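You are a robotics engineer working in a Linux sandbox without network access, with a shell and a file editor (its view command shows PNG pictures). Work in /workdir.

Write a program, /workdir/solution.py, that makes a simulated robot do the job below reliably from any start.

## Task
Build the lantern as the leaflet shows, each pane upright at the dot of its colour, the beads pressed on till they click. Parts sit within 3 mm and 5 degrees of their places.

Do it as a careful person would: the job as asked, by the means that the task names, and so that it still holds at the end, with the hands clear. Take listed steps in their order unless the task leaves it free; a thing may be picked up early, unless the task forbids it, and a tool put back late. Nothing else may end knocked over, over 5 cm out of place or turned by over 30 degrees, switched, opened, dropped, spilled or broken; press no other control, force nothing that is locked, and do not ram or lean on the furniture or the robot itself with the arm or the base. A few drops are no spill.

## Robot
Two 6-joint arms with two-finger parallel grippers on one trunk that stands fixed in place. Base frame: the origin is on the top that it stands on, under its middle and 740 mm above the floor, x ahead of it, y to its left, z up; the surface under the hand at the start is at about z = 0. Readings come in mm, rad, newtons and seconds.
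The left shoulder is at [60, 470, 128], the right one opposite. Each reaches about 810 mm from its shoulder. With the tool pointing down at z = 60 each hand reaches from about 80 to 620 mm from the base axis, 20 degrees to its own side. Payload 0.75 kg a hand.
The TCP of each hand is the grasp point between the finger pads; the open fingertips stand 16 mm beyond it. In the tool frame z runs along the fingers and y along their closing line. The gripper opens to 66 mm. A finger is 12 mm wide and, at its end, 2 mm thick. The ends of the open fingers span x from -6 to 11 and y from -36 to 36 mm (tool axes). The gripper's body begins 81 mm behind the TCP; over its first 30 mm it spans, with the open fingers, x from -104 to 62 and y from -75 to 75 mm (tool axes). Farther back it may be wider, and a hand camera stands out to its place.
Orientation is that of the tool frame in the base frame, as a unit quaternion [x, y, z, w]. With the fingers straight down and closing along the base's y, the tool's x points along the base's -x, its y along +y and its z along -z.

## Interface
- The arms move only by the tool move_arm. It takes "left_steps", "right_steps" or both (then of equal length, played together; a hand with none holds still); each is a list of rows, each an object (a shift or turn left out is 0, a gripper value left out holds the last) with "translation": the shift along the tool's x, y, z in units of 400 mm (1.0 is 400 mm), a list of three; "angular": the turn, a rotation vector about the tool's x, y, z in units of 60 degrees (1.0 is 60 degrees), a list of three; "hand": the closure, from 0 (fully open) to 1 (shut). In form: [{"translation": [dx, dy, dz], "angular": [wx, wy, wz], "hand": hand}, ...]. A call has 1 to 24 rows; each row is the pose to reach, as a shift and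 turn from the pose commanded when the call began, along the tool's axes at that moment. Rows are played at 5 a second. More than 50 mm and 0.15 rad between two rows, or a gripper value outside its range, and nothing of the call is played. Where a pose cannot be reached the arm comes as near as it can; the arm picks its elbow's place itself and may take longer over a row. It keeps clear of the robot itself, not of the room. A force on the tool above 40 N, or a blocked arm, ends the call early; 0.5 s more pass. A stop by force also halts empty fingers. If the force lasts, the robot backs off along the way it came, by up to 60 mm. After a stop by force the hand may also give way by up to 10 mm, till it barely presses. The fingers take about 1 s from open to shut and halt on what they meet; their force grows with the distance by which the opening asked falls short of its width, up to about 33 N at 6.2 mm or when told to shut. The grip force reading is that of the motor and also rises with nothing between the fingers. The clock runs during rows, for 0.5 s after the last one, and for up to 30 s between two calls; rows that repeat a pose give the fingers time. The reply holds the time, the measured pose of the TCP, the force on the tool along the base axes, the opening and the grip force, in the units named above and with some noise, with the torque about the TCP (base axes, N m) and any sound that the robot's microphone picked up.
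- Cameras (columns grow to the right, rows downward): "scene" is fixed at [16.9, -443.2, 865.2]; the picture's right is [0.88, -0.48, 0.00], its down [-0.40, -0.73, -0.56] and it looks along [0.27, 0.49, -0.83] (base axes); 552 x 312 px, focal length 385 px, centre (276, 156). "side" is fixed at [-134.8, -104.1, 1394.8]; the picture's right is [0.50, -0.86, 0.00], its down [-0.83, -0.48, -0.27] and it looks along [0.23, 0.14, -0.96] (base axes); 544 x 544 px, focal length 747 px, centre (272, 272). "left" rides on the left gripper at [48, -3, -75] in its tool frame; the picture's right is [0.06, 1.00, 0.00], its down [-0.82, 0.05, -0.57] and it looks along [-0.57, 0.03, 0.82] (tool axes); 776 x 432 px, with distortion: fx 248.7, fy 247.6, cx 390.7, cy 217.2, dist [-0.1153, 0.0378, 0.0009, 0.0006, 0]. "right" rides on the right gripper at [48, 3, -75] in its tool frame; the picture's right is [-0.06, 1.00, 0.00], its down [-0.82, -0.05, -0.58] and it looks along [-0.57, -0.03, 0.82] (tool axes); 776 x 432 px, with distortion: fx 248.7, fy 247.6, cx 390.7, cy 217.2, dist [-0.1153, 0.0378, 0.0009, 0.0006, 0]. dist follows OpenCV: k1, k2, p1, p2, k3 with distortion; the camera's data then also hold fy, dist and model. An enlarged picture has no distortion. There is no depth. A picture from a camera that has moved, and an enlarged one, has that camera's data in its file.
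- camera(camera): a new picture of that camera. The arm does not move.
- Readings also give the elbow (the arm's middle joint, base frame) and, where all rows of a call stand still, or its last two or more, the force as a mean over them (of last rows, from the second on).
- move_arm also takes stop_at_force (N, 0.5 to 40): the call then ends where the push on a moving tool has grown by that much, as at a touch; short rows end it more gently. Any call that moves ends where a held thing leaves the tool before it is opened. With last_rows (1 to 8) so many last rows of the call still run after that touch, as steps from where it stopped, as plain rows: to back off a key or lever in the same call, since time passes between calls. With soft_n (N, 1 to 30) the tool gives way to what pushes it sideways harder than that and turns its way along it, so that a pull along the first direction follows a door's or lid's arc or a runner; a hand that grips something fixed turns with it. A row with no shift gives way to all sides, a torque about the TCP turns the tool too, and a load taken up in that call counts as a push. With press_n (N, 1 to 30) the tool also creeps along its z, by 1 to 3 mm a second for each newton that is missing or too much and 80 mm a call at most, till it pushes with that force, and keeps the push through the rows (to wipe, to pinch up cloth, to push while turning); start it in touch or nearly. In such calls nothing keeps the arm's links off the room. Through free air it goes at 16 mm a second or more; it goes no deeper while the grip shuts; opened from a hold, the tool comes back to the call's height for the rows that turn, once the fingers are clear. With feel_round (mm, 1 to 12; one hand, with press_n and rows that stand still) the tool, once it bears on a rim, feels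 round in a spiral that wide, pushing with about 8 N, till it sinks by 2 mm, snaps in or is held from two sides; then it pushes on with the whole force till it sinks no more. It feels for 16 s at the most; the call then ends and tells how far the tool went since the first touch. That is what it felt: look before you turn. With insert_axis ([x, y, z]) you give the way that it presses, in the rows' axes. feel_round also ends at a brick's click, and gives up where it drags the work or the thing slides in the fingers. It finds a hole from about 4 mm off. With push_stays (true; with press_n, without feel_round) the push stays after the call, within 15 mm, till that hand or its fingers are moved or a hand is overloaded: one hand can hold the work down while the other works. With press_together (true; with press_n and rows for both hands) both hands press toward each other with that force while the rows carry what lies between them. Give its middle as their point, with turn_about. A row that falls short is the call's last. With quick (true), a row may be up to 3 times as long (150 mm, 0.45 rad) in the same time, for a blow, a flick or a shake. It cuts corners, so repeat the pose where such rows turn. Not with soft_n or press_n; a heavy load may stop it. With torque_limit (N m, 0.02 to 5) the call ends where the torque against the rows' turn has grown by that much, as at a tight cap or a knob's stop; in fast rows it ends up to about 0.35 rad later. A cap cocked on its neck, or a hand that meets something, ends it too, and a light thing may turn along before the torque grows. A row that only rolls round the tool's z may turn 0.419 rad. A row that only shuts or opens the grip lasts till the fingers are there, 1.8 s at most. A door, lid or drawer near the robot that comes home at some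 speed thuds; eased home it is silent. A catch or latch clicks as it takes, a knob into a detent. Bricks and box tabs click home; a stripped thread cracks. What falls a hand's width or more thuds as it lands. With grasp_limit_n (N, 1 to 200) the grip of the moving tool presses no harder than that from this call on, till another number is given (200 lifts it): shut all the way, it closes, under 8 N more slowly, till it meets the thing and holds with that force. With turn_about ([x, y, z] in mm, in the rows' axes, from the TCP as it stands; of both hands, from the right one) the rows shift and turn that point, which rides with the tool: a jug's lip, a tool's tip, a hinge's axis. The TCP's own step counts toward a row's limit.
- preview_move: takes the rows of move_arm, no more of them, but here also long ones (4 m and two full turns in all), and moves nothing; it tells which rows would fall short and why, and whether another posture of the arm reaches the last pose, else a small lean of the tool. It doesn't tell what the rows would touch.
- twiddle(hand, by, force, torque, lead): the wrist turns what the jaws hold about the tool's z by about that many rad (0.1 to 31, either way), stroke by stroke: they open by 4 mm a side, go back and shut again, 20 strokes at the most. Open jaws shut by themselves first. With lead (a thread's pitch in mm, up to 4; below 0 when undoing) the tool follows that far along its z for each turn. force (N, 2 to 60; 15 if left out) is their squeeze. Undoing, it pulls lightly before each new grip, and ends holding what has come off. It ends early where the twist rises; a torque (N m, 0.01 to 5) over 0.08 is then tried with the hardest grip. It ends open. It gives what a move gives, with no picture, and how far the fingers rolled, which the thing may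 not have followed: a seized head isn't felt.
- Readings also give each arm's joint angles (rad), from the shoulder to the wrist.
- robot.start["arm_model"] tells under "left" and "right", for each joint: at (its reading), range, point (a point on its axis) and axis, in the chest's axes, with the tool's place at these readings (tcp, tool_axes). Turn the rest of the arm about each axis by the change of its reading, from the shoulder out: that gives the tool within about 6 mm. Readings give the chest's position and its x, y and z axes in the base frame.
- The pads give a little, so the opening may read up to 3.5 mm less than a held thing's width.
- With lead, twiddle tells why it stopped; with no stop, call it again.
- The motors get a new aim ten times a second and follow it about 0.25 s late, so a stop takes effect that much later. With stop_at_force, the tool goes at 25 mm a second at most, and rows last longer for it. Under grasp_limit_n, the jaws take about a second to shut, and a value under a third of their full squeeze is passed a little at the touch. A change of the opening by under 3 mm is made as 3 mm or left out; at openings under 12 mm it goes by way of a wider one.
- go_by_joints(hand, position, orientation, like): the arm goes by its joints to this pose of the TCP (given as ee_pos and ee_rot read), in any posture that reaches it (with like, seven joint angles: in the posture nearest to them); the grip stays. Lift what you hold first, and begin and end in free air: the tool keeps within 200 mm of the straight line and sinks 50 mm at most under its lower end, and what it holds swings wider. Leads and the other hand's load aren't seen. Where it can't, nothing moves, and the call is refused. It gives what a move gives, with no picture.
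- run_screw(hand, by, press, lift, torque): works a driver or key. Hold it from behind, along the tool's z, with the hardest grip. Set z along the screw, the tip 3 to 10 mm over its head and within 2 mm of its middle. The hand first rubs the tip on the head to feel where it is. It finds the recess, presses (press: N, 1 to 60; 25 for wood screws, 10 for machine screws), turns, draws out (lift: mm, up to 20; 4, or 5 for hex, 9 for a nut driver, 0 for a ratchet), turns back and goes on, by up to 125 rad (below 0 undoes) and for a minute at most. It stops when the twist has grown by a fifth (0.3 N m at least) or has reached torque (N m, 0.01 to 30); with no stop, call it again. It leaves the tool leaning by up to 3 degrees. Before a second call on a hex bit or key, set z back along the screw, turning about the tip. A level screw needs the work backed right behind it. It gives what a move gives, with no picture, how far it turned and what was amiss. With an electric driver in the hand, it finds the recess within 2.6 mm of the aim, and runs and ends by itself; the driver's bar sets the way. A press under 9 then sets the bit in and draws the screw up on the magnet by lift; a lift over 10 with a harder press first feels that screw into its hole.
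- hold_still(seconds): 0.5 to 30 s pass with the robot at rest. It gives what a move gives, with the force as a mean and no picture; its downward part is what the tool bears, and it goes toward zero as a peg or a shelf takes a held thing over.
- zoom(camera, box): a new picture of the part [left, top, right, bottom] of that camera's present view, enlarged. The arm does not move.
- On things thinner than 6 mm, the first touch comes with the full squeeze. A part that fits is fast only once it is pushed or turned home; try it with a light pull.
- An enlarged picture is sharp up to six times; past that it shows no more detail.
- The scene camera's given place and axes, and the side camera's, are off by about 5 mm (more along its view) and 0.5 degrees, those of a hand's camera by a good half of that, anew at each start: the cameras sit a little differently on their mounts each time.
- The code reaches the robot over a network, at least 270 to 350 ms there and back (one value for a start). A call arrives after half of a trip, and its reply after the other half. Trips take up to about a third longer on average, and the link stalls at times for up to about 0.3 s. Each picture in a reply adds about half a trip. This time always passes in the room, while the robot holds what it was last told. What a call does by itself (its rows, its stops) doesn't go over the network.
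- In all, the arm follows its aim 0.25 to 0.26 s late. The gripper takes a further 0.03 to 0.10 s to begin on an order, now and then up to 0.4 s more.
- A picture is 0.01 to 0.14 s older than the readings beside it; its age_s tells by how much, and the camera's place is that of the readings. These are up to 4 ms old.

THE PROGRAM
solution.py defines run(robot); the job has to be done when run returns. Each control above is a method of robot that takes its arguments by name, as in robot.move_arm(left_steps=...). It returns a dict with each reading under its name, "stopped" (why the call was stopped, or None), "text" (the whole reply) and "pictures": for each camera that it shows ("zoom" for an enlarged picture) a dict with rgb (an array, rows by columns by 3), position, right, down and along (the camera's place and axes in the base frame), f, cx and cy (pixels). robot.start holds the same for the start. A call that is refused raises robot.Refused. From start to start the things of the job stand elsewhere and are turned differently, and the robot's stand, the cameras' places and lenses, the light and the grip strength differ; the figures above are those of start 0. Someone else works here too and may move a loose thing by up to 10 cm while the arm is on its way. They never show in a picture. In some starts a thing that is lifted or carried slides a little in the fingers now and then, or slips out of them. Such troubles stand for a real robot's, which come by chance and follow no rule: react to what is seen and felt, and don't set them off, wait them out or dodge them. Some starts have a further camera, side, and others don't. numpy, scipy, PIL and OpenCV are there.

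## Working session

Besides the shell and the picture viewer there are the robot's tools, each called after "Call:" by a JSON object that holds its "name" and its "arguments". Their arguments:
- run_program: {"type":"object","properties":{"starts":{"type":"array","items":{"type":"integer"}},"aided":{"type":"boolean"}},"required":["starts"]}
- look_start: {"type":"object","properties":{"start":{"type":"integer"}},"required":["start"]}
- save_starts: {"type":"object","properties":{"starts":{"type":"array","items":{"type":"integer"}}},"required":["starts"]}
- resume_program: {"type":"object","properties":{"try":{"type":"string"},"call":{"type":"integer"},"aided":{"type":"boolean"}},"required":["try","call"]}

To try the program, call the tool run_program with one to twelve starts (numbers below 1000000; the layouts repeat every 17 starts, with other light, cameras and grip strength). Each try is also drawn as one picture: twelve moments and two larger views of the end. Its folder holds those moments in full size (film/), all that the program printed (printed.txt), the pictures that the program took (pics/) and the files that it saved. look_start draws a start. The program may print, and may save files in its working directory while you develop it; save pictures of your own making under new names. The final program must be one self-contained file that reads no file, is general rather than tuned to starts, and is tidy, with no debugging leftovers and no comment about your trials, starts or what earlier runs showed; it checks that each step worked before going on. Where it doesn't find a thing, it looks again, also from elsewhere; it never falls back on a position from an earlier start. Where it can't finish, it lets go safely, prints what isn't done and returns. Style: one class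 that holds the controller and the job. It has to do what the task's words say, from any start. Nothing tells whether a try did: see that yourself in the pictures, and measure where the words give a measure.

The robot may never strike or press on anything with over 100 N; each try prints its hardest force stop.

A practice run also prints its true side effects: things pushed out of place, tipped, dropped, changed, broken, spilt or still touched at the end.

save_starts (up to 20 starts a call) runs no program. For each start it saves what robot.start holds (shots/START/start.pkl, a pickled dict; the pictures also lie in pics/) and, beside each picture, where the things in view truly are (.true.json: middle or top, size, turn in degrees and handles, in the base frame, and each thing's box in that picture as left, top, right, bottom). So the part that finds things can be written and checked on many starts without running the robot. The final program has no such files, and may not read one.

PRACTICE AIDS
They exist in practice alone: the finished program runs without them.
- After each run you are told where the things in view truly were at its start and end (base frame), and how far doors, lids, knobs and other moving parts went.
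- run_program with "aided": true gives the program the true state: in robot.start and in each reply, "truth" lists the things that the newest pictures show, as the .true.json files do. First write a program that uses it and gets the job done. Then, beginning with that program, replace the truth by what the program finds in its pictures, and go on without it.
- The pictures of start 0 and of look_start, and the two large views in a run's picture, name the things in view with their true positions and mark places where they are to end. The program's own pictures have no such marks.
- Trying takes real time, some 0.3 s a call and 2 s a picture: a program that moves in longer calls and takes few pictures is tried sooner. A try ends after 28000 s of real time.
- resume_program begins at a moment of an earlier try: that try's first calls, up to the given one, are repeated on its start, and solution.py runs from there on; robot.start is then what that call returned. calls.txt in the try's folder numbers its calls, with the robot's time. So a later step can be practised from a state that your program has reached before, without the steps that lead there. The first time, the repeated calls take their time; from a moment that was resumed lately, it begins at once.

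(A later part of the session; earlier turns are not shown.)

```bash
cd /workdir; sed -n 480,830p src/f_job.py
```

```text
            post.rest, post.local = LYING, ends[np.argmin(costs)]
            self.scene.append(post)

    def find_panes(self, block, colours, views):
        """Adds the panes of these colours that stand in the block."""
        fits = {}
        for colour, slot in itertools.product(colours, SLOTS):
            pane = new_thing("pane", pane_shape(colour), shift(slot, 0, 6) @ turn(Z, QUARTER), block)
            pane.colour, pane.likeness = colour, seek(views, loose(pane, PANE_PLAY), [block, pane])
            fits[colour, slot] = pane
        choices = [[fits[pair] for pair in zip(colours, slots)]
                   for slots in itertools.permutations(SLOTS, len(colours))]
        best = max(choices, key=lambda panes: sum(pane.likeness for pane in panes))
        self.scene += [pane for pane in best if pane.likeness > 0.12]

    def take_stock(self, views):
        """Finds what stands on the table. Returns whether all parts are there."""
        self.scene = [t for t in self.scene if rides_on(t, self.base) or t.parent in HANDS]
        taken, known = [t.colour or t.kind for t in self.scene], {}
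        for kind, count in STOCK.items():
            count -= taken.count(kind)
            if count > 0 and kind == "post":
                count -= self.find_fallen(views, known)
            if count > 0:
                found = self.find(kind, count, views, known)
                if kind == "block" and found:
                    colours = [colour for colour in PANE_COLOURS if colour not in taken]
                    self.find_panes(max(found, key=lambda t: t.likeness), colours, views)
        names = [t.colour or t.kind for t in self.scene]
        return all(names.count(name) >= STOCK.get(name, 1) for name in PANE_COLOURS + ("roof", "post", "light", "bead"))

    def follow_base(self, views):
        """Finds the base again, with what is on it, wherever it has got to."""
        base, built = self.base, [t for t in self.scene if rides_on(t, self.base)]
        signs = [(weight / (2 if t.kind == "post" else 1), colour, apply(inv(base.local) @ pose_of(t), points))
                 for t in built for weight, colour, points in t.shape.signs if weight > 0 or t.kind in ("base", "roof")]
        places = likely_places(views, SimpleNamespace(signs=signs, symmetry=4, boxes=base.shape.boxes), {}, [])
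        before, found = base.local, []
        for base.local in [before] + list(itertools.islice(places, 3)):
            found.append((fit(views, loose(base, FLAT * play_of(8, 6)), built, (1, 0.35))[0], base.local))
        poses = max(found, key=lambda pair: pair[0])[1] @ turn(Z, np.arange(4) * QUARTER)
        dots = circle(DOT_OUT, DECK, count=4)
        merits = [0.1 * np.trace(inv(before) @ pose)
                  + sum(sample(colour_map(view, colour), project(view, apply(pose, dots[[side]]))[None]).item() / 255
                        for view in views for colour, side in self.dots.items()) for pose in poses]
        base.local = poses[np.argmax(merits)]

    def look_round(self, wide):
        """Pictures of the whole table."""
        for hand in HANDS:
            self.park(hand)
        return [self.snap("scene")] + [shot for hand in HANDS for shot in self.look_over(hand, wide)]

    def settle_views(self, shots):
        """The views of some pictures. The fixed camera's is the first, and is set right by the base."""
        views = [self.view(shot) for shot in shots]
        seek(views[:1], loose(views[0], play_of(6, 0.5)), self.scene, things=[self.base])
        return views

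    def look_again(self):
        """Finds everything anew, from other places each time, till no part is missing."""
        shots = []
        for wide in (30, 70, 110):
            shots = self.look_round(wide) + shots[1:7]
            self.follow_base([self.view(shot) for shot in shots[1:]])
            if self.take_stock(self.settle_views(shots)):
                return

    def survey(self):
        """Gets to know the arms and the table."""
        for hand in HANDS:
            self.play(hand, np.linspace(self.angles(hand), self.angles(hand) + (0, 0.3, 0, 0, 0, 0), 8))
        for wide in (0, 60, 120):
            shots = self.look_round(wide)
            self.base = self.find_base(shots)
            self.scene = [self.base]
            if self.calibrate([shot for hand in HANDS for shot in self.look_at_base(hand, shots)]):
                break
        else:
            raise RuntimeError("the base wasn't seen well enough")
        if not self.take_stock(self.settle_views(shots)):
            self.look_again()
        self.floor = 0.0
        self.table = np.float32([pose_of(t)[:2, 3] for t in self.scene if t.likeness > 0.22]
                                + [arm.root[:2, 3] for arm in self.arms.values()])

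    # ------------------------------------------------------------ choosing grips

    def hold_costs(self, hand, thing, pose, grips, rise, gap, wanted=True):
        """What it costs a hand to hold a thing at a pose, for each way round and each grip. It is
        infinite where the hand can't move in along its fingers or carry the thing up by rise. A
        single grip is one that is made already, and needs less to spare."""
        tools = pose @ ways_round(thing.kind)[:, None] @ grips
        angles = arm_angles(self.arms[hand], np.stack([tools, tools @ shift(z=-BACK), shift(z=rise) @ tools]))
        spare, margin = comfort(self.arms[hand], angles).min(axis=0), 1.0 if len(grips) > 1 else 0.1
        smooth = np.abs(angles - angles[0]).max(axis=(0, 3)) < 1
        fine = self.allowed(hand, angles, 0.04 * margin).all(axis=0) & smooth & wanted
        costs = np.full(fine.shape, np.inf)
        if fine.any():
            obstacles = self.obstacles(hand, thing, other_arm=False)
            room = np.min([self.clearance(hand, stage[fine], gap, obstacles) for stage in angles[:2]], axis=0)
            strain = 0.12 / np.maximum(spare[fine], 0.04) + np.abs(angles[0, fine, 3]) / 4
            costs[fine] = np.where(room > 2 * margin, (7 / np.maximum(room, 3)) ** 2 + strain, np.inf)
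        return costs

    def seat_costs(self, hand, thing, seat, grips, wanted=True):
        """The costs of holding a thing at its seat, and of the other hand being too near to watch."""
        pose = shift(z=LOOSE[thing.kind] * (0.5 if len(grips) > 1 else 1)) @ self.base.local @ seat
        cramped = np.linalg.norm((self.base.local - self.arms[OTHER[hand]].root)[:2, 3]) < 330
        gap = GRIPS[thing.hold].width + RELEASE
        return 14 * cramped + self.hold_costs(hand, thing, pose, grips, HOVER - pose[2, 3], gap, wanted)

    def rise(self, thing):
        """How far a thing must go straight up to come free."""
        return HOVER - thing.local[2, 3] if thing.parent is self.base else LIFT

    def table_costs(self, hand, thing, pose, grips, wanted=True):
        return self.hold_costs(hand, thing, pose, grips, self.rise(thing), GRIPS[thing.hold].opening, wanted)

    def free_spots(self, thing):
        """Poses on the table with room for a thing, those that suit both arms best first."""
        spots = np.array(list(itertools.product(range(60, 460, 20), range(-300, 301, 20))), float)
        spots = spots[[cv2.pointPolygonTest(cv2.convexHull(self.table), spot, False) >= 0 for spot in spots]]
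        cloud = self.obstacles(HANDS[0], thing, other_arm=False)[0][0].data
        radius = np.linalg.norm(apply(thing.rest, thing.shape.cloud)[:, :2], axis=1).max()
        room = cKDTree(cloud[cloud[:, 2] < 150, :2]).query(spots)[0] - radius
        angles = range(0, 360, 60) if thing.rest[Z, Z] < 0.5 else (0, 25, -25) if thing.shape.symmetry < 24 else (0,)
        far = np.max([np.linalg.norm(spots - arm.root[:2, 3], axis=1) for arm in self.arms.values()], axis=0)
        merits = np.where(room > 14, np.minimum(room, 70) - far / 2.5, -np.inf)
        while np.isfinite(merits.max()):
            spot = spots[merits.argmax()]
            merits[np.linalg.norm(spots - spot, axis=1) < 45] = -np.inf
            yield from shift(*spot) @ turn(Z, np.array(angles) * DEG) @ thing.rest

    def relays(self, hand, thing, grips, costs, ends):
        """Ways to go on by setting a thing down, for either hand to take it anew."""
        new_grips = grip_poses(thing.hold)[0]
        for spot in itertools.islice(self.free_spots(thing), 24):
            put = costs + self.table_costs(hand, thing, spot, grips, np.isfinite(costs)).min(axis=0)
            if np.isfinite(put.min()):
                on = min((self.table_costs(taker, thing, spot, new_grips, np.isfinite(end)) + end).min()
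                         for taker, end in ends.items())
                if np.isfinite(on):
                    yield SimpleNamespace(cost=put.min() + on + 6, grip=put.argmin(), spot=spot, taking=None)

    def handovers(self, hand, thing, grips, costs, ends):
        """Ways to go on by passing a pane to the other hand in the air, to and fro if need be."""
        taker, gap, spots, takings = OTHER[hand], GRIPS["pane"].opening, passing_spots(), pane_takings()
        self.eases = self.eases or {h: np.array([passing_ease(self.arms[h], t) for t in takings]) for h in HANDS}
        meet = {h: (self.eases[h][:len(takings) // 2] > 0.1) @ (self.eases[OTHER[h]] > 0.1).T for h in HANDS}
        later = {h: np.where(meet[h], 10 + usual_passing_costs(), np.inf) for h in HANDS}
        for _ in range(4):
            ends = {h: np.minimum(ends[h], (later[h] + np.tile(ends[OTHER[h]], 2)).min(axis=1)) for h in HANDS}
        if len(grips) == 1:
            passes, eases = passing_costs(grips), [passing_ease(self.arms[hand], grips[0])]
        else:
            passes, eases = later[hand] - 10, self.eases[hand]
        sums = costs[:, None] + passes + np.tile(ends[taker], 2)
        for pair in np.argsort(sums, axis=None)[:np.isfinite(sums).sum()]:
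            give, take = np.unravel_index(pair, sums.shape)
            ease = np.minimum(eases[give], self.eases[taker][take])
            for i in np.argsort(-ease)[:min(6, np.sum(ease > 0.04))]:
                angles = {h: grip_angles(self.arms[h], spots[i], grip)
                          for h, grip in ((hand, grips[give]), (taker, takings[take]))}
                room = min(self.clearance(h, a, gap, self.obstacles(h, thing, other_arm=False)).min()
                           for h, a in angles.items())
                if room > ROOM and all(self.allowed(h, a, 0).all() for h, a in angles.items()):
                    cost = sums[give, take] + 0.3 / ease[i]
                    yield SimpleNamespace(cost=cost, grip=give, spot=spots[i], taking=takings[take])
                    break

    def way_on(self, hand, thing, grips, costs, seat):
        """Which of these grips, at these costs so far, gets a thing to its seat best. The answer
        holds the spot where the thing changes grip on its way, if it must."""
        direct = costs + self.seat_costs(hand, thing, seat, grips, np.isfinite(costs)).min(axis=0)
        ways = [SimpleNamespace(cost=direct.min() + 30 * (thing.misses > 1), grip=direct.argmin(), spot=None)]
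        if ways[0].cost > 12 and np.isfinite(costs.min()):
            new_grips, extras = grip_poses(thing.hold)
            ends = {taker: extras + self.seat_costs(taker, thing, seat, new_grips).min(axis=0) for taker in HANDS}
            changes = self.handovers if thing.kind == "pane" else self.relays
            ways += itertools.islice(changes(hand, thing, grips, costs, ends), 4)
        return min(ways, key=lambda way: way.cost)

    def choose(self, things, seat):
        """The thing, the hand and the grip to begin with."""
        grips, extras = grip_poses(things[0].hold)
        ends = {hand: self.seat_costs(hand, things[0], seat, grips).min(axis=0) for hand in HANDS}
        starts = [(thing, hand, extras + self.table_costs(hand, thing, pose_of(thing), grips))
                  for thing in things for hand in HANDS]
        starts.sort(key=lambda start: min((start[2] + ends[start[1]]).min(), start[2].min() + 12))
        for thing, hand, costs in starts:
            way = self.way_on(hand, thing, grips, costs.min(axis=0), seat)
            if np.isfinite(way.cost):
                return thing, hand, ways_round(thing.kind)[costs[:, way.grip].argmin()] @ grips[way.grip]
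        if things[0].hold == "light":
            things[0].hold = "flame"
            return self.choose(things[:1], seat)
        raise RuntimeError(f"no hand can bring a {things[0].kind} to its place")

    def steps(self):
        """What goes where on the base, in the leaflet's order."""
        rods = np.array(CORNERS) * PITCH
        steps = [("light", None, shift(z=DECK))] + [("post", None, shift(*rod, DECK)) for rod in rods]
        steps += [("pane", colour, turn(Z, self.dots[colour] * QUARTER) @ shift(PITCH, 0, DECK) @ turn(Z, QUARTER))
                  for colour in PANE_COLOURS]
        steps += [("roof", None, shift(z=POST_TOP))] + [("bead", None, shift(*rod, ROOF_TOP)) for rod in rods]
        return [SimpleNamespace(kind=kind, colour=colour, seat=seat, thing=None, hand=None)
                for kind, colour, seat in steps]

    # ------------------------------------------------------------ taking and setting down

    def go_to(self, hand, pose, gap=None):
        self.travel(hand, arm_angles(self.arms[hand], pose), gap)

    def holds(self, hand, thing):
        return -4.5 < self.gap(hand) - GRIPS[thing.hold].width < 3 and self.gap(hand) > 0.6

    def close_on(self, hand, thing, grip):
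        """Moves in along the fingers and shuts them on a thing."""
        pose = pose_of(thing, self.tools())
        there = self.settle(hand, pose @ grip @ shift(z=-28), 2.5, 4) and self.settle(hand, pose @ grip, 1.2, 6)
        if there:
            self.set_gap(hand, 0)
        if not (there and self.holds(hand, thing)):
            self.set_gap(hand, GRIPS[thing.hold].opening)
            self.slide(hand, self.tool(hand) @ shift(z=-BACK))
            raise RuntimeError(f"the fingers missed the {thing.kind}")
        thing.parent, thing.local, thing.misses = hand, inv(self.tool(hand)) @ pose, 0
        thing.local[1, 3] = 0.0
        thing.gripped = thing.local

    def take(self, hand, thing, grip):
        """Picks a thing up from the table, the block or the base."""
        self.park(OTHER[hand])
        self.set_gap(hand, GRIPS[thing.hold].opening)
        self.go_to(hand, pose_of(thing) @ grip @ shift(z=-BACK))
        stand, rise = thing.parent or thing, self.rise(thing)
        views = [self.look(hand, np.vstack([corners(stand), corners(thing)]) + self.rng.normal(0, 8, (16, 3)))]
        if stand is self.base:
            found = self.measure(thing, views, (1, 5))
        else:
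            stand.local = shift(z=-corners(stand)[:, 2].min()) @ stand.local
            found = self.locate(stand, views, np.array([3, 3, 0.6, 0, 0, 5 * DEG * (stand.shape.symmetry < 24)]))
            found |= stand is not thing and self.locate(thing, views, PANE_PLAY * (1, 0.3, 0, 0, 1, 0))
        if not found:
            raise RuntimeError(f"the {thing.kind} isn't where it was")
        self.close_on(hand, thing, grip)
        self.slide(hand, shift(z=rise) @ self.tool(hand))

    def let_go(self, hand, parent):
        """Opens the fingers a little and draws them back. The load then rides on parent."""
        thing, tool = self.load(hand), self.tool(hand)
        thing.local = (inv(pose_of(parent)) if parent else np.eye(4)) @ tool @ thing.local
        thing.parent = parent
        self.set_gap(hand, GRIPS[thing.hold].width + RELEASE)
        self.slide(hand, tool @ shift(z=-BACK))

    def watch(self, hand, thing, points, along=None):
        """Views of a thing and of these points: from a hand's own camera, and from the other hand's
        in two directions. That one then stays, looking along a line if one is given."""
        watcher, outer = OTHER[hand], corners(thing, self.tools())
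        shown = np.vstack([points, outer] + [outer + part * (outer.mean(axis=0) - outer) for part in (0.35, 0.65)])
        angles, sights, share = self.viewpoints(watcher, shown, (20, 30, 42), (260, 340, 430, 520), range(-60, 61, 30))
        if len(angles) < 40 or thing.misses > 2:
            angles, sights, share = self.viewpoints(watcher, shown, (20, 32, 44, 56), (200, 260, 340, 460),
                                                    range(-160, 180, 40))
        far = np.linalg.norm(tool_pose(self.arms[watcher], angles)[:, :3, 3] - shown.mean(axis=0), axis=1)
        merits, level = 3 * share - far / 1500 + self.rng.uniform(0, 0.4 * thing.misses, len(far)), unit(sights[:, :2])
        crossing = 1.2 * np.abs(level[:, None, 0] * level[:, 1] - level[:, None, 1] * level[:, 0])
        crossing -= sights @ sights.T > np.cos(12 * DEG)
        if along is None:
            extras = 0.7 * (merits + crossing).max(axis=1, initial=0)
        else:
            extras = 1.5 * np.minimum(np.abs(level @ along[:2]), 0.93)
        self.go_best(watcher, angles, merits + crossing[self.best_free(watcher, angles, merits + extras)])
        views = [self.look(watcher, shown)]
        self.go_best(watcher, angles, merits + extras)
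        return views + [self.look(watcher, shown), self.look(hand, shown)]

    def fit_part(self, thing, views, doubt):
        """Fits a part, the hand that holds it and the base to some views. The more doubt, the farther
        the part may be from where it was put or gripped. Changes nothing, but returns the share of
        the part's outline that was found, the poses of all things and what the arm's angles are off."""
        hand, scene, before = thing.parent, self.scene, [t.local for t in self.scene]
        views = [SimpleNamespace(**{**vars(view), "tools": dict(view.tools)}) for view in views]
        own = [view for view in views if view.camera == hand]
        base, part, wrists = loose(self.base, FLAT * play_of(2, 1.5)), loose(thing, play_of(2, 1.5) * doubt), []
        eyes = [loose(view, VIEW_PLAY) for view in views if view.camera != hand]
        if own:
            arm = self.arms[hand]
            angles = arm_angles(arm, own[0].tools[hand])
            usual, now = tool_pose(arm, np.array([angles + arm.usual - arm.offsets, angles])) @ shift(z=-WRIST)
            wrists = [loose(hand, play_of(1, 0.5), inv(usual) @ now)]
            play = np.r_[2.5, 1, 2.5, np.array([1.5, 3, 1.5]) * DEG * (0.3 if thing.kind == "bead" else 1)]
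            part = loose(thing, play * np.minimum(doubt, (5, 1, 5, 1, 5, 1)), thing.local @ inv(thing.gripped))
        for width in SEARCHES[doubt]:
            seek(views, base, scene, width)
            for eye in eyes:
                seek([eye.subject], eye, scene, width, [self.base])
            for wrist in wrists:
                seek(own, part, scene, width / doubt)
                seek(views, wrist, scene, width, [self.base, thing])
            seek(views, part, scene, width / doubt)
        posts = [loose(t, np.eye(6)[5] * 2 * DEG, shift(*-t.local[:3, 3]) @ t.local)
                 for t in scene if t.seated and t.kind == "post" and t is not thing]
        shares = refine(views, [part, base] + eyes + wrists + posts, scene, firm=0.25)
        built = np.array([shares[id(t)] for t in scene if rides_on(t, self.base)])
        found = SimpleNamespace(share=shares[id(thing)][0] * (built[:, 0] @ built[:, 1] > 0.4 * built[:, 1].sum()),
                                poses=[t.local for t in scene], doubt=doubt,
                                off=arm_angles(arm, own[0].tools[hand]) - angles if own else None)
        for other, local in zip(scene, before):
            other.local = local
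        return found

    def measure(self, thing, views, doubts):
        """Finds a part and the base in some views, with growing doubt till the part is seen well.
        Returns whether they were found."""
        best, least = None, LEAST[thing.kind]
        for doubt in doubts:
            found = self.fit_part(thing, views, doubt)
            if found.share > (best.share + 0.12 if best else least):
                best = found
            if best and best.share > least + 0.2:
                break
        if not best:
            return False
        for other, local in zip(self.scene, best.poses):
            other.local = local
        if best.off is not None:
            self.correct(thing.parent, best.off)
            thing.gripped = thing.local if best.doubt >= 1 else thing.gripped
        return True

    def marks(self):
        """Points that show where the base is."""
        return apply(self.base.local, np.vstack([oblong(PITCH, PITCH, ROD_TIP), oblong(50, 50, DECK)]))

    def mouth(self, seat, thing):
        """Points round the place where a part enters its seat."""
        return apply(self.base.local @ seat, oblong(*thing.shape.boxes[0, 1, :2], ENTRY[thing.kind] + 2))

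    def line_up(self, hand, seat):
        """Brings a hand's load over its seat and measures both. Returns the seat, turned as suits."""
        thing = self.load(hand)
        grip = inv(thing.local)
        seat = seat @ ways_round(thing.kind)[self.seat_costs(hand, thing, seat, grip[None])[:, 0].argmin()]
        hover = shift(z=HOVER - seat[2, 3]) @ self.base.local @ seat @ grip
        if not span(arm_angles(self.arms[hand], hover), self.angles(hand)) < 30:
            self.park(OTHER[hand])
            self.go_to(hand, hover)
        along = (self.base.local @ seat)[:3, 0] if thing.kind == "pane" else None
```

```bash
cd /workdir; sed -n 830,1110p src/f_job.py
```

```text
        along = (self.base.local @ seat)[:3, 0] if thing.kind == "pane" else None
        views = self.watch(hand, thing, np.vstack([self.marks()] + 2 * [self.mouth(seat, thing)]), along)
        if not self.measure(thing, views, (1, 5)):
            raise RuntimeError(f"the {thing.kind} or the base isn't where it should be")
        return seat

    def groove_line(self, seat):
        """How a pane's seat is off its place for the way that its posts have turned on their rods."""
        posts = [t.local for t in self.scene if t.seated and t.kind == "post"]
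        offsets = []
        for side in (-1, 1):
            post = min(posts, key=lambda pose: np.linalg.norm(pose[:3, 3] - apply(seat, (side * PITCH, 0, 0))))
            offsets.append(-side * 9.7 * np.clip(post[1, 0], -0.07, 0.07))
        return shift(y=np.mean(offsets)) @ turn(Z, (offsets[1] - offsets[0]) / 65)

    def over(self, hand, seat, height):
        """The tool's pose that puts its load so high above a seat."""
        thing = self.load(hand)
        seat = seat @ self.groove_line(seat) if thing.kind == "pane" else seat
        return shift(z=height) @ self.base.local @ seat @ inv(thing.local)

    def look_close(self, hand, seat):
        """Measures a hand's load and its seat anew, from where the cameras are. Returns whether it could."""
        thing = self.load(hand)
        shown = np.vstack(self.mouth(seat, thing) + skin([box(16, 16, -25, 30)], 99)[:, None])
        whole = np.vstack([corners(self.base), corners(thing, self.tools())])
        views = [self.look(OTHER[hand], shown), self.look(hand, whole)]
        return self.measure(thing, views, (0.25, 1, 5))

    def poise(self, hand, seat, height):
        """Lowers a load to a height above its seat till it stands true there. Each time it first
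        swings a little aside, so that the joints come the same way and miss by the same. Returns
        whether nothing stopped it."""
        thing, pose = self.load(hand), self.over(hand, seat, height)
        marks = apply(thing.local, oblong(*thing.shape.boxes[0, 1, :2] / 2, 0))
        path = arm_angles(self.arms[hand], shift(z=np.array([6, 7, 7, 6, 4, 2, 0, 0])) @ pose)
        path[1:3] += (0.005, 0, 0, 0.005, 0, 0.008)
        for count in range(6):
            if not self.play(hand, path):
                return False
            miss = np.linalg.norm(apply(self.tool(hand) - pose, marks) * (1, 1, 0.4), axis=1).max()
            self.note(hand, seat, f"poise {miss:.1f}")
            if miss < 0.6 + 0.12 * count:
                break
            self.make_up(hand, pose, 0.8 if miss > 2.5 else 0.35)
        return True

    def sink(self, hand, pose, foot, end, most, stride):
        """Lowers the tool by strides to a height above a pose, or till something snaps. Where it
        sticks, it pushes straight down at its point foot, harder each time, with so many N at most.
        Returns the height that it got to."""
        arm, drive, snaps, force = self.arms[hand], self.drives[hand], self.snaps, 0
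        height = self.tool(hand)[2, 3] - pose[2, 3]
        while height > end + 1.2 and force <= most and self.snaps == snaps:
            aim = height - 1.5 if force else max(height - stride, end - 1.5)
            drive.goal = arm_angles(arm, shift(z=height) @ pose)
            push = force * push_lead(arm, drive.goal, foot)
            going = self.slide(hand, shift(z=aim) @ pose, min(stride / 3, 2.5), push)
            before, height = height, self.tool(hand)[2, 3] - pose[2, 3]
            self.note(hand, pose, f"sink {aim:.1f} {force}", foot)
            if not going:
                return height
            if abs(height - aim) < 2.5:
                self.make_up(hand, shift(z=height) @ pose, 0.3)
            force = 0 if height < before - min(stride / 2 + force / 10, 3) else force + 5
        self.play(hand, [arm_angles(arm, shift(z=height) @ pose)] * 2)
        return height

    def lower(self, hand, seat, end, most, stride=4):
        return self.sink(hand, self.over(hand, seat, 0), self.load(hand).local[:3, 3], end, most, stride)

    def enter(self, hand, seat):
        """Gets a load started into its seat, by light touches along a spiral from its middle. Returns
        whether it is."""
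        thing, snaps, phase = self.load(hand), self.snaps, self.rng.uniform(0, 2 * np.pi)
        entry = ENTRY[thing.kind]
        inside = entry - min(3.5, 0.45 * entry)
        self.slide(hand, self.over(hand, seat, entry + 10), 4)
        for count in range(7):
            aim = seat @ shift(*apply(turn(Z, phase + 2.4 * count), (0.27 * count, 0, 0)))
            if not (self.look_close(hand, seat) and self.poise(hand, aim, entry + 2.5)):
                return False
            height = self.lower(hand, aim, max(entry - 6, 0), TOUCH[thing.kind])
            if self.snaps > snaps:
                return True
            if height < inside:
                if not self.look_close(hand, seat):
                    return self.snaps > snaps
                x, y, z = apply(self.tool(hand) - self.over(hand, seat, 0), thing.local[:3, 3])
                if z < inside + 0.5 and np.hypot(x, y) < 4:
                    return True
            self.slide(hand, self.over(hand, aim, entry + 8), 3)
        return False

    def push_home(self, hand, seat):
        """Gets a load into its seat from above. Returns whether it may be let go."""
        thing, snaps = self.load(hand), self.snaps
        if not self.enter(hand, seat):
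            return False
        if thing.kind == "bead":
            if self.snaps == snaps:
                self.lower(hand, seat, -5.5, 30)
            return True
        height = self.lower(hand, seat, 1.0, 15, 12)
        return height < LOOSE[thing.kind] and self.lower(hand, seat, min(height, 2) - 2, 0) < LOOSE[thing.kind]

    def insert(self, hand, step):
        """Puts a hand's load into its seat and lets go, or else lifts it out again."""
        thing, seat = self.load(hand), self.line_up(hand, step.seat)
        step.snaps, top = self.snaps, self.tool(hand)[2, 3]
        try:
            if self.push_home(hand, seat) or not self.holds(hand, thing):
                step.thing, step.hand, step.seat, thing.seated = thing, hand, seat, True
                self.let_go(hand, self.base)
        finally:
            if self.load(hand):
                thing.misses += 1
                self.slide(hand, shift(z=top - self.tool(hand)[2, 3]) @ self.tool(hand), 4)

    def press_top(self, hand, bead):
        """Presses a bead that sits on its rod with the shut fingers, which lean as when they held it."""
        pose, tips = pose_of(bead) @ inv(bead.gripped), np.array([(x, bead.gripped[1, 3], 16) for x in (-4, 5)])
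        tip = tips[apply(pose, tips)[:, 2].argmin()]
        pose = shift(*apply(pose_of(bead), (0, 0, 18)) - apply(pose, tip)) @ pose
        self.set_gap(hand, 0)
        self.go_to(hand, shift(z=35) @ pose)
        if self.settle(hand, shift(z=6) @ pose, 1.5, 4):
            self.sink(hand, pose, tip, -12, 35, 4)
        self.slide(hand, shift(z=35) @ pose)

    def inspect(self, step):
        """Finds a part that has been let go at its seat, from new places if need be."""
        thing = step.thing
        for attempt in range(3):
            if attempt == 2:
                self.look_again()
            thing.local, points = step.seat, self.marks()
            shown = np.vstack([points, corners(thing)])
            views = self.watch(step.hand, thing, points) if attempt else [self.look(hand, shown) for hand in HANDS]
            if self.measure(thing, views, (1, 5) if attempt else (1,)):
                return
        self.scene, step.thing = [t for t in self.scene if t is not thing], None
        raise RuntimeError(f"the {thing.kind} isn't seen at its place")

    def check(self, step):
        """Whether a part that has been let go sits right. A bead that hasn't snapped is pressed."""
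        thing = step.thing
        for presses in range(4):
            self.inspect(step)
            middle = thing.shape.boxes[0].mean(axis=0)
            off, lean = apply(thing.local - step.seat, middle), np.linalg.norm(thing.local[:2, 2])
            snapped = thing.kind == "bead" and self.snaps > step.snaps
            self.note(None, None, f"check {off} {lean / DEG:.1f} {snapped}")
            if not snapped and (np.hypot(*off[:2]) > 3 or off[2] > 3 + 3 * (thing.kind == "bead") or lean > 6 * DEG):
                step.thing, thing.seated = None, False
                return False
            if thing.kind != "bead" or (snapped and presses) or (off[2] < 0.8 and (snapped or presses > 1)):
                thing.local = shift(*step.seat[:3, 3]) if thing.kind == "post" else step.seat
                return True
            self.press_top(step.hand, thing)
        raise RuntimeError("a bead doesn't snap on")

    def set_down(self, hand, spot):
        """Stands a hand's load on the table."""
        thing = self.load(hand)
        grip = inv(thing.local)
        spot = spot @ ways_round(thing.kind)[self.table_costs(hand, thing, spot, grip[None])[:, 0].argmin()]
        self.park(OTHER[hand])
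        self.go_to(hand, shift(z=LIFT) @ spot @ grip)
        self.slide(hand, shift(z=-2) @ spot @ grip, 4)
        self.let_go(hand, None)
        thing.local = shift(*(thing.local - spot)[:2, 3]) @ spot

    def hand_over(self, hand, spot, taking):
        """Passes a hand's load to the other one."""
        thing, taker = self.load(hand), OTHER[hand]
        self.park(taker)
        self.go_to(hand, spot @ inv(thing.local))
        views = self.watch(hand, thing, np.zeros((0, 3)), spot[:3, Y])
        if not self.locate(thing, views, play_of(2.5, 2.5)):
            raise RuntimeError(f"the {thing.kind} isn't seen in the hand")
        self.set_gap(taker, GRIPS[thing.hold].opening)
        self.go_to(taker, pose_of(thing, self.tools()) @ taking @ shift(z=-BACK))
        self.locate(thing, [self.look(taker, corners(thing, self.tools()))], play_of(1, 0.5))
        self.close_on(taker, thing, taking)
        self.set_gap(hand, GRIPS[thing.hold].opening)
        self.slide(hand, self.tool(hand) @ shift(z=-BACK))

    def fetch(self, step):
        """Picks up a part for a step. Returns the hand that holds it."""
        alike = [t for t in self.scene if t.kind == step.kind and t.colour == step.colour]
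        spare = sorted((t for t in alike if not t.seated), key=lambda t: -t.likeness)
        needed = STOCK.get(step.kind, 1) - sum(t.seated for t in alike)
        spare = [t for t in spare if t.parent is self.base] or spare[:needed]
        if not spare:
            raise RuntimeError(f"a {step.kind} is missing")
        thing, hand, grip = self.choose(spare, step.seat)
        self.take(hand, thing, grip)
        return hand

    def advance(self, step):
        """Takes a part one stage nearer to its seat."""
        hand = next((hand for hand in HANDS if self.load(hand)), None) or self.fetch(step)
        thing = self.load(hand)
        if not self.holds(hand, thing):
            raise RuntimeError(f"the {thing.kind} has left the fingers")
        way = self.way_on(hand, thing, inv(thing.local)[None], np.zeros(1), step.seat)
        if not np.isfinite(way.cost):
            raise RuntimeError(f"the {thing.kind} can't be brought to its place as it is held")
        if way.spot is None:
            self.insert(hand, step)
        elif way.taking is None:
            self.set_down(hand, way.spot)
        else:
            self.hand_over(hand, way.spot, way.taking)

    def recover(self):
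        """After trouble: forgets what has left the fingers, and looks where everything is."""
        for hand in HANDS:
            if self.load(hand):
                self.load(hand).misses += 1
                self.set_gap(hand, 0)
                if not self.holds(hand, self.load(hand)):
                    self.scene = [t for t in self.scene if t.parent != hand]
        self.look_again()

    def do(self, step):
        """Gets one part into its seat and makes sure of it."""
        troubles, lost = 0, False
        for _ in range(16):
            try:
                if lost:
                    self.recover()
                lost = False
                if step.thing is None:
                    self.advance(step)
                if step.thing is not None and self.check(step):
                    return
            except self.troubles as trouble:
                troubles, lost = troubles + 1, True
                if troubles > 6:
                    raise
                print(f"Looking again, as {trouble}.")
        raise RuntimeError(f"the {step.kind} doesn't go into its place")

    def clear(self, hand):
        """Sets down what a hand still holds, and takes the hand away."""
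        thing = self.load(hand)
        if thing and self.holds(hand, thing):
            for spot in self.free_spots(thing):
                if np.isfinite(self.table_costs(hand, thing, spot, inv(thing.local)[None]).min()):
                    self.set_down(hand, spot)
                    break
            else:
                print(f"The {hand} hand finds no room to set the {thing.kind} down.")
        self.park(hand)

    def build(self):
        """Does the whole job, or as much of it as can be done."""
        left = []
        try:
            self.survey()
            left = self.steps()
            while left:
                self.do(left[0])
                left.pop(0)
            print("The lantern is built.")
        except self.troubles as trouble:
            parts = [f"{step.colour} pane" if step.colour else step.kind for step in left] or ["all parts"]
            print(f"Stopped, as {trouble}. Not fitted: {', '.join(parts)}.")
        for hand in sorted(HANDS, key=lambda hand: self.load(hand) is None):
            try:
                self.clear(hand)
            except self.troubles as trouble:
                print(f"The {hand} hand stays where it is, as {trouble}.")


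def run(robot):
    Lantern(robot).build()
```

```bash
cd /workdir; cat dev/dry.py; cat dev/t64.py; cat dev/slid.py; cat dev/stub.py
```

```text
"""Picture-free dry run of the whole job on true (S<1000) or random (S>=1000) layouts."""
import sys,time,re,traceback; sys.path.insert(0,'/workdir/dev')
from plan import *
RANGE=dict(base=(90,470,-100,280,200,605),block=(20,450,-350,260,235,530),roof=(130,540,-280,590,190,520),post=(-30,515,-200,570,205,620),light=(65,465,-200,390,215,600),bead=(45,390,-310,295,165,540))
def random_layout(S,L):
    rng=np.random.default_rng(S); cloud=L.fixture_cloud[L.fixture_cloud[:,2]<130,:2]
    L.scene.append(new_thing('leaflet',leaflet_shape(),shift(rng.uniform(560,680),rng.uniform(-90,170))@turn(Z,rng.uniform(-100,-84)*DEG)@shift(y=-97)))
    foot=lambda t:apply(t.local,skin(t.shape.boxes[:1],8))[:,:2]
    cloud=np.vstack([cloud,foot(L.scene[0])]); tree=cKDTree(cloud)
    for kind in ['base','block','roof','light']+['post']*4+['bead']*4:
        x0,x1,y0,y1,d0,d1=RANGE[kind]
        while True:
            x,y=rng.uniform(x0,x1),rng.uniform(y0,y1); d=min(np.hypot(x-60,y-470),np.hypot(x-60,y+470))
            if kind=='block': yaw=np.arctan2(y,x)*0.3+QUARTER+rng.uniform(-30,30)*DEG+np.pi*rng.integers(2)
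            else: yaw=rng.uniform(0,7)
            t=new_thing(kind,SHAPES[kind](),shift(x,y)@turn(Z,yaw))
            if kind=='block' and y>-90 and rng.uniform()>.1: continue
            if d0<d<d1 and np.hypot(x,y)>95 and tree.query(foot(t))[0].min()>(22 if kind=='bead' else 30): break
        L.scene.append(t); cloud=np.vstack([cloud,foot(t)]); tree=cKDTree(cloud)
    get=lambda k:[t for t in L.scene if t.kind==k]
    L.base=get('base')[0]; L.dots=dict(yellow=0,blue=1,green=2,red=3)
    for c,x in zip(('green','red','blue','yellow'),SLOTS[::-1]):
        p=new_thing('pane',pane_shape(c),shift(x,0,6)@turn(Z,QUARTER),get('block')[0]); p.colour=c; L.scene.append(p)
    L.floor=0.; L.table=np.float32([pose_of(t)[:2,3] for t in L.scene]+[a.root[:2,3] for a in L.arms.values()])
class Dry(Lantern):
    def __init__(s,S):
        Lantern.__init__(s,Fake(S%17)); s.S=S; s.out=''; s.reply=dict(s.reply,stopped=None); s.notes=[]
    def note(s,*a): pass
    def survey(s):
        for h in HANDS:
            s.drives[h].known=True; x,y=s.arms[h].root[:2,3]; s.play(h,arm_angles(s.arms[h],shift(x+230,y,350)@turn(Y,np.pi))[None])
        if s.S<1000:
            layout(s.S%17,s); s.dots={c:(k+s.S//17)%4 for c,k in s.dots.items()}
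        else: random_layout(s.S,s)
    def play(s,hand,path,gap=None,push=0.):
        if not np.isfinite(path).all(): raise RuntimeError("a pose is out of reach")
        P=tool_pose(s.arms[hand],path[-1]); s.drives[hand].goal=path[-1]
        s.reply.update({hand+'_ee_pos':P[:3,3],hand+'_ee_rot':Rotation.from_matrix(P[:3,:3]).as_quat()})
        if gap is not None: s.reply[hand+'_finger_gap']=gap or GRIPS[s.last.hold].width
        return True
    def close_on(s,hand,thing,grip): s.last=thing; Lantern.close_on(s,hand,thing,grip); s.out+=f'{hand[0].upper()}{tilt(grip)}'+'f'*(thing.hold=='flame')
    def look(s,*a): return None
    def measure(s,*a): return True
    def locate(s,*a): return True
    def look_again(s):
        s.out+='!'
        for h in HANDS: s.park(h)
    def sink(s,hand,pose,foot,end,most,stride):
        s.slide(hand,shift(z=max(end,0))@pose); s.snaps+=end<-5; return max(end,0)
    def go_best(s,hand,angles,merits,tries=3):
        return Lantern.go_best(s,hand,angles,merits,tries)
    def hand_over(s,*a): s.out+='~'; Lantern.hand_over(s,*a)
    def set_down(s,*a): s.out+='_'; Lantern.set_down(s,*a)
    def do(s,step): s.out+=' '+step.kind[:2]+':'; Lantern.do(s,step)
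if __name__=='__main__':
  import io,contextlib
  for a in sys.argv[1:]:
   for S in (range(*map(int,a.split('-'))) if '-' in a else [int(a)]):
    t0=time.time(); L=Dry(S); f=io.StringIO()
    with contextlib.redirect_stdout(f):
        try: L.build()
        except Exception: print(traceback.format_exc())
    msg=list(dict.fromkeys(l for l in f.getvalue().split('\n') if l and 'is built' not in l))
    print(S,'OK ' if 'is built' in f.getvalue() else 'BAD',L.base.local[:2,3].round(),L.out,f'{time.time()-t0:.0f}s',*[m[:110] for m in msg],flush=True)
from replay import *
L=state('038_start64/ck_*_took_pane*')
p=next(t for t in L.scene if t.parent in HANDS)
step=[s for s in L.steps() if s.colour==p.colour][0]
print(p.colour,W(L.base.local@step.seat))
grips,extras=grip_poses('pane')
names=[(x,z,l) for x,z in GRIPS['pane'].places for l in range(-80,81,10)]
for h in HANDS:
    e=L.seat_costs(h,p,step.seat,grips)
    print('seat',h,[(int(w),names[g],round(float(e[w,g]),1)) for w,g in zip(*np.nonzero(np.isfinite(e)))])
for six in ((37.9,0,76.9,0.1,-139.9,-0.1),(36.2,0,77.7,-0.3,-140.1,-0.2)):
    local=twist(np.r_[six[:3],np.radians(six[3:])]); p.parent='right'; p.local=local
    print(W(inv(local)),L.seat_costs('right',p,step.seat,inv(local)[None]).T)
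    print([names[g] for g in np.argsort(np.abs(pane_takings()-inv(local)).sum(axis=(1,2)))[:1]%len(names)])
    way=L.way_on('right',p,inv(local)[None],np.zeros(1),step.seat); print(way.cost)
ends={h:extras+L.seat_costs(h,p,step.seat,grips).min(axis=0) for h in HANDS}
good=np.flatnonzero(np.isfinite(np.tile(ends['left'],2)))
U=usual_passing_costs(); body=link_points(24)[2]; tree=cKDTree(body)
for t in good:
    print('to left',t//len(names),names[t%len(names)],'from',[(names[g],round(float(U[g,t]),1)) for g in np.flatnonzero(np.isfinite(U[:,t]))])
g=inv(p.local)
for t in good:
    m=inv(g)@pane_takings()[t]; a=tree.query(apply(m,body))[0]; print(t,round(m[2,2],2),a.min().round(1),a[body[:,2]<-40].min().round(1))
print(passing_costs(g[None])[0,good])
for w in itertools.islice(L.handovers('right',p,g[None],np.zeros(1),ends),6): print(w.cost,W(w.taking),W(w.spot))
from replay import *
CASES=[('038_start52',318),('038_start52',342),('038_start52',381),('038_start52',407),('038_start56',200),('038_start54',143)]
def case(run,n):
    L=state(f'{run}/ck_{n:04d}_trouble*')
    for t in L.scene: vars(t).setdefault('rest',np.eye(4))
    thing=next(t for t in L.scene if t.parent in HANDS); h=thing.parent
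    z=[int(l.split()[0]) for l in open(f'/workdir/runs/{run}/calls.txt') if l.strip().endswith('zoom')]
    z=[i for i in z if i<=n][-3:]
    shots=[shot(L,run,z[0],OTHER[h]),shot(L,run,z[1],OTHER[h]),shot(L,run,z[2],h)]
    return L,thing,shots
if __name__=='__main__':
    ims=[]
    for run,n in CASES:
        L,thing,shots=case(run,n); views=[L.view(s) for s in shots]; before=thing.local
        print([round(L.fit_part(thing,views,d).share,2) for d in (0.25,1,5)])
        ok=L.measure(thing,views,(1,5)); print(run,n,ok,W(thing.local@inv(before)), W(inv(before)@thing.local))
        col=thing.shape.colours[0]
        ims.append(np.hstack([draw(v,[thing],L.scene,170) for v in views[1:]]+[cv2.cvtColor(colour_map(views[1],col),cv2.COLOR_GRAY2BGR)]))
    cv2.imwrite('/workdir/m1.png',cv2.resize(np.vstack(ims),None,fx=.75,fy=.75,interpolation=cv2.INTER_AREA))
import sys; sys.path[:0]=['/workdir/src','/workdir/dev']
import f_job as M, wrap as Wr
def run(robot):
    Wr.make(M)(robot).build()
```

```bash
cd /workdir/dev; export OMP_NUM_THREADS=1; (timeout 550 python3 dry.py 64 13 30 47 0-6 > /tmp/d1.txt 2>&1 &) ; timeout 550 python3 dry.py 6-13 14-17 > /tmp/d2.txt 2>&1; sleep 5; cat /tmp/d1.txt /tmp/d2.txt
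```

```text
64 OK  [467. -24.]  li:L50f po:L40 po:L30 po:L40 po:L10_R30 pa:R50~L40 pa:R40 pa:R20 pa:R20 ro:L40 be:L30 be:L20 be:R20 be:R20 35s
13 OK  [467. -24.]  li:L50f po:L40 po:L30 po:L40 po:L10_R30 pa:R20 pa:R50~L40 pa:R20 pa:R40 ro:L40 be:L30 be:L20 be:R20 be:R20 30s
30 OK  [467. -24.]  li:L50f po:L40 po:L30 po:L40 po:L10_R30 pa:R20 pa:R20 pa:R40 pa:L50 ro:L40 be:L30 be:L20 be:R20 be:R20 28s
47 OK  [467. -24.]  li:L50f po:L40 po:L30 po:L40 po:L10_R30 pa:R40 pa:R20 pa:R50~L40 pa:R20 ro:L40 be:L30 be:L20 be:R20 be:R20 33s
0 OK  [320.  52.]  li:L0 po:L10 po:L20 po:L10 po:L10 pa:R20 pa:R50 pa:R60~L20 pa:L40 ro:L20 be:L10 be:L20 be:L10 be:L10 32s
1 OK  [370. -48.]  li:L10_R0 po:R10 po:R20 po:R20 po:L20 pa:R20 pa:R10 pa:R40 pa:R10 ro:L30 be:R10 be:R10 be:R20 be:R20 26s
2 OK  [346. 185.]  li:L0 po:L10 po:L10 po:L10 po:L10 pa:R50~L30 pa:L40 pa:R50~L30 pa:L20 ro:L20 be:L10 be:L10 be:L10 be:L20 33s
3 OK  [187.  47.]  li:R10_R0 po:L10 po:L10 po:L10 po:L20 pa:R20 pa:R50~L30 pa:R10 pa:R10 ro:L20 be:L10 be:L10 be:R10 be:L10 37s
6 OK  [358. 186.]  li:L0 po:L0 po:L10 po:L10 po:L10 pa:R50~L30 pa:R60~L20 pa:R60~L20 pa:L40 ro:L10 be:L10 be:L10 be:L10 be:L10 32s
7 OK  [430. -70.]  li:R10_R0 po:R20 po:L30 po:L30 po:R50 pa:R20 pa:R40 pa:R20 pa:R20 ro:L30 be:R20 be:R20 be:R10 be:R10 19s
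8 OK  [251.  19.]  li:L0 po:L20 po:L10 po:L10 po:L20 pa:R30 pa:R20 pa:R10 pa:R10 ro:L20 be:R10 be:L10 be:L10 be:R20 30s
9 OK  [297. -87.]  li:R0 po:L20 po:R10 po:L40 po:L20 pa:R10 pa:R10 pa:R10 pa:R0 ro:L20 be:R10 be:R10 be:R20 be:R20 28s
10 OK  [225.  78.]  li:R20_L0 po:L10 po:L10 po:R0 po:L10 pa:L10 pa:L10 pa:L10 pa:L10 ro:R10 be:L10 be:L10 be:L10 be:L10 27s
11 OK  [274. 156.]  li:L0 po:L10 po:L10 po:L10 po:L10 pa:R50 pa:L40 pa:L50 pa:L30 ro:L10 be:L10 be:L10 be:L10 be:L10 26s
12 OK  [357. 113.]  li:L0 po:L20 po:L10 po:L10 po:L10 pa:R60~L20 pa:R50 pa:R40 pa:R60~L20 ro:L20 be:L10 be:L10 be:L10 be:R20 33s
14 OK  [319.  63.]  li:L0 po:L20 po:L10 po:L20 po:L20 pa:R20 pa:R30 pa:R20 pa:R50~L20 ro:L20 be:L10 be:L10 be:R20 be:L10 25s
15 OK  [275.  50.]  li:L0 po:R20 po:L10 po:L10 po:L10 pa:R50~L30 pa:R20 pa:R20 pa:R20 ro:L10 be:L10 be:L10 be:L10 be:R10 29s
16 OK  [ 90. 223.]  li:L0 po:L0 po:L20 po:L10 po:L20 pa:R50~L20 pa:R50~L30 pa:R50~L30 pa:R50 ro:L10 be:L10 be:L10 be:L10 be:L10 28s
```

```bash
cd /workdir/dev; export OMP_NUM_THREADS=1; ls ../runs/038_start64/ck_* | head -60; cat replay.py; sed -n 1,200p wrap.py; cat /tmp/d1.txt
```

```text
../runs/038_start64/ck_0063_survey.pkl
../runs/038_start64/ck_0073_took_light.pkl
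../runs/038_start64/ck_0082_lined.pkl
../runs/038_start64/ck_0102_fit_light.pkl
../runs/038_start64/ck_0113_took_post.pkl
../runs/038_start64/ck_0122_lined.pkl
../runs/038_start64/ck_0157_fit_post.pkl
../runs/038_start64/ck_0168_took_post.pkl
../runs/038_start64/ck_0176_lined.pkl
../runs/038_start64/ck_0211_fit_post.pkl
../runs/038_start64/ck_0220_took_post.pkl
../runs/038_start64/ck_0229_lined.pkl
../runs/038_start64/ck_0258_fit_post.pkl
../runs/038_start64/ck_0268_took_post.pkl
../runs/038_start64/ck_0275_lined.pkl
../runs/038_start64/ck_0302_fit_post.pkl
../runs/038_start64/ck_0312_took_pane.pkl
../runs/038_start64/ck_0320_lined.pkl
../runs/038_start64/ck_0346_fit_pane.pkl
../runs/038_start64/ck_0358_took_pane.pkl
../runs/038_start64/ck_0375_handed.pkl
../runs/038_start64/ck_0393_handed.pkl
../runs/038_start64/ck_0411_handed.pkl
../runs/038_start64/ck_0437_handed.pkl
../runs/038_start64/ck_0460_handed.pkl
../runs/038_start64/ck_0480_handed.pkl
../runs/038_start64/ck_0503_handed.pkl
../runs/038_start64/ck_0523_handed.pkl
../runs/038_start64/ck_0544_handed.pkl
../runs/038_start64/ck_0568_handed.pkl
../runs/038_start64/ck_0589_handed.pkl
../runs/038_start64/ck_0614_handed.pkl
../runs/038_start64/ck_0634_handed.pkl
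../runs/038_start64/ck_0656_handed.pkl
../runs/038_start64/ck_0677_handed.pkl
../runs/038_start64/ck_0699_handed.pkl
../runs/038_start64/ck_0704_set.pkl
import sys,pickle,glob,time; sys.path[:0]=['/workdir/src','/workdir/dev','/workdir']
import f_job as M
from f_job import *
from mont import mont
from wrap import where
np.set_printoptions(precision=2,suppress=True,linewidth=200)
W=lambda P:where(M,P)
def state(path):
    L=Lantern.__new__(Lantern); L.eases={}; vars(L).update(pickle.load(open(sorted(glob.glob('/workdir/runs/'+path))[-1],'rb'))); return L
def bgr(v,k=120): return np.clip((v.rgb/v.balance if hasattr(v,'rgb') else v.image)*k,0,255).astype(np.uint8)[...,::-1].copy()
def draw(v,things,scene=None,k=120):
    im=bgr(v,k)
    for t in things:
        l=outline(v,t,scene or things,300)
        for (x,y),o in zip(l.pixels,l.outer): cv2.circle(im,(int(x),int(y)),1 if o else 0,(0,255,0) if o else (255,0,255),-1)
    return im
import json,os
def pic(run,n):
    z=[int(l.split()[0]) for l in open(f'/workdir/runs/{run}/calls.txt') if l.strip().endswith('zoom')]
    n=sorted(int(f.split('_')[0]) for f in os.listdir(f'/workdir/runs/{run}/pics') if f.endswith('zoom.json'))[z.index(n)]
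    p=json.load(open(f'/workdir/runs/{run}/pics/{n:03d}_zoom.json')); p['rgb']=cv2.imread(f'/workdir/runs/{run}/pics/{n:03d}_zoom.png')[...,::-1].copy(); return p
def shot(L,run,n,cam,angles=None):
    p=pic(run,n); a={h:arm_angles(L.nominal[h],L.reading(h)) for h in HANDS}; a.update(angles or {})
    a[cam]=arm_angles(L.nominal[cam],camera_pose(p)@inv(L.nominal[cam].camera))
    return SimpleNamespace(camera=cam,picture=p,gaps={h:L.gap(h) for h in HANDS},angles=a)
"""Development wrapper: logs, overlays, checkpoints."""
import sys,os,pickle,time,traceback,glob; sys.path[:0]=['/workdir/dev','/workdir']
import numpy as np, cv2
np.set_printoptions(precision=2,suppress=True,linewidth=200)
cv2.setNumThreads(1)
class Spy:
    def __init__(s,robot,log): s.r=robot; s.n=0; s.start=robot.start; s.Refused=robot.Refused; s.log=log; s.truth=robot.start.get('truth'); s.t=robot.start.get('time',0)
    def __getattr__(s,name):
        def f(**k):
            s.n+=1
            try: r=getattr(s.r,name)(**k)
            except s.Refused as e: s.log('REFUSED',name,e); raise
            s.t=r.get('time',s.t); s.last=r
            if r.get('truth'): s.truth=r['truth']
            extra=[l for l in r['text'].split('\n') if l and not l.startswith(('time','left_','right_','chest','left joints','right joints','stops so far'))]
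            if (name not in('zoom','camera') or 'heard' in r['text']) and (extra or r['stopped']): s.log('  NOTE',name,r['stopped'],extra)
            return r
        return f
def make(M):
    class Dev(M.Lantern):
        def __init__(s,robot,state=None):
            s.logf=open('log.txt','w'); spy=Spy(robot,s.log); s.npic=0; s.t0=time.time()
            if state: s.eases={}; vars(s).update(pickle.load(open(state,'rb'))); s.robot=spy; spy.n=s.calls; s.troubles=(RuntimeError,robot.Refused)
            else: M.Lantern.__init__(s,spy)
        def log(s,*a): print(f'[{s.robot.n} {s.robot.t:.0f}s]',*a,file=s.logf,flush=True)
        def save(s,tag):
            s.calls=s.robot.n; pickle.dump({k:v for k,v in vars(s).items() if k not in('robot','logf','t0','troubles','eases')},open(f'ck_{s.calls:04d}_{tag}.pkl','wb')); s.log('CHECKPOINT',tag,f'real {time.time()-s.t0:.0f} cpu {time.process_time():.0f}')
        def draw(s,views,tag,things=None):
            for v in views:
                im=np.clip(v.rgb/v.balance*120,0,255).astype(np.uint8)[...,::-1].copy()
                for t in things or s.scene:
                    l=M.outline(v,t,s.scene+[x for x in things or [] if not any(x is y for y in s.scene)],250)
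                    for (x,y),o in zip(l.pixels,l.outer): cv2.circle(im,(int(x),int(y)),1 if o else 0,(0,255,0) if o else (255,0,255),-1)
                s.npic+=1; cv2.putText(im,f'{s.npic} c{s.robot.n} {tag}',(4,18),0,.6,(0,255,255),2); cv2.imwrite(f'v{s.npic:03d}_{tag}.jpg',im)
    def trace(name,show=lambda s,a,r:'',before=None):
        if not hasattr(M.Lantern,name): return
        f=getattr(M.Lantern,name)
        def g(s,*a,**k):
            if before: before(s,a)
            try: r=f(s,*a,**k)
            except Exception as e:
                if not getattr(e,'seen',0): e.seen=1; s.log('RAISE in',name,repr(e))
                raise
            x=show(s,a,r)
            if x is not None: s.log(name,x)
            return r
        setattr(Dev,name,g)
    import importlib.util
    exec(open('/workdir/dev/traces.py').read(),dict(M=M,trace=trace,np=np,Dev=Dev,pickle=pickle))
    return Dev
def where(M,P): v=M.untwist(P); return f'({v[0]:.1f} {v[1]:.1f} {v[2]:.1f}|{np.degrees(v[3]):.1f} {np.degrees(v[4]):.1f} {np.degrees(v[5]):.1f})'
64 OK  [467. -24.]  li:L50f po:L40 po:L30 po:L40 po:L10_R30 pa:R50~L40 pa:R40 pa:R20 pa:R20 ro:L40 be:L30 be:L20 be:R20 be:R20 35s
13 OK  [467. -24.]  li:L50f po:L40 po:L30 po:L40 po:L10_R30 pa:R20 pa:R50~L40 pa:R20 pa:R40 ro:L40 be:L30 be:L20 be:R20 be:R20 30s
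30 OK  [467. -24.]  li:L50f po:L40 po:L30 po:L40 po:L10_R30 pa:R20 pa:R20 pa:R40 pa:L50 ro:L40 be:L30 be:L20 be:R20 be:R20 28s
47 OK  [467. -24.]  li:L50f po:L40 po:L30 po:L40 po:L10_R30 pa:R40 pa:R20 pa:R50~L40 pa:R20 ro:L40 be:L30 be:L20 be:R20 be:R20 33s
0 OK  [320.  52.]  li:L0 po:L10 po:L20 po:L10 po:L10 pa:R20 pa:R50 pa:R60~L20 pa:L40 ro:L20 be:L10 be:L20 be:L10 be:L10 32s
1 OK  [370. -48.]  li:L10_R0 po:R10 po:R20 po:R20 po:L20 pa:R20 pa:R10 pa:R40 pa:R10 ro:L30 be:R10 be:R10 be:R20 be:R20 26s
2 OK  [346. 185.]  li:L0 po:L10 po:L10 po:L10 po:L10 pa:R50~L30 pa:L40 pa:R50~L30 pa:L20 ro:L20 be:L10 be:L10 be:L10 be:L20 33s
3 OK  [187.  47.]  li:R10_R0 po:L10 po:L10 po:L10 po:L20 pa:R20 pa:R50~L30 pa:R10 pa:R10 ro:L20 be:L10 be:L10 be:R10 be:L10 37s
4 OK  [ 95. 269.]  li:L0 po:L10 po:L10 po:L10 po:L20 pa:R60~L20 pa:R60~L20 pa:R60~L20 pa:R60~L20 ro:L10 be:L10 be:L30 be:L30 be:R20_L10 36s
```

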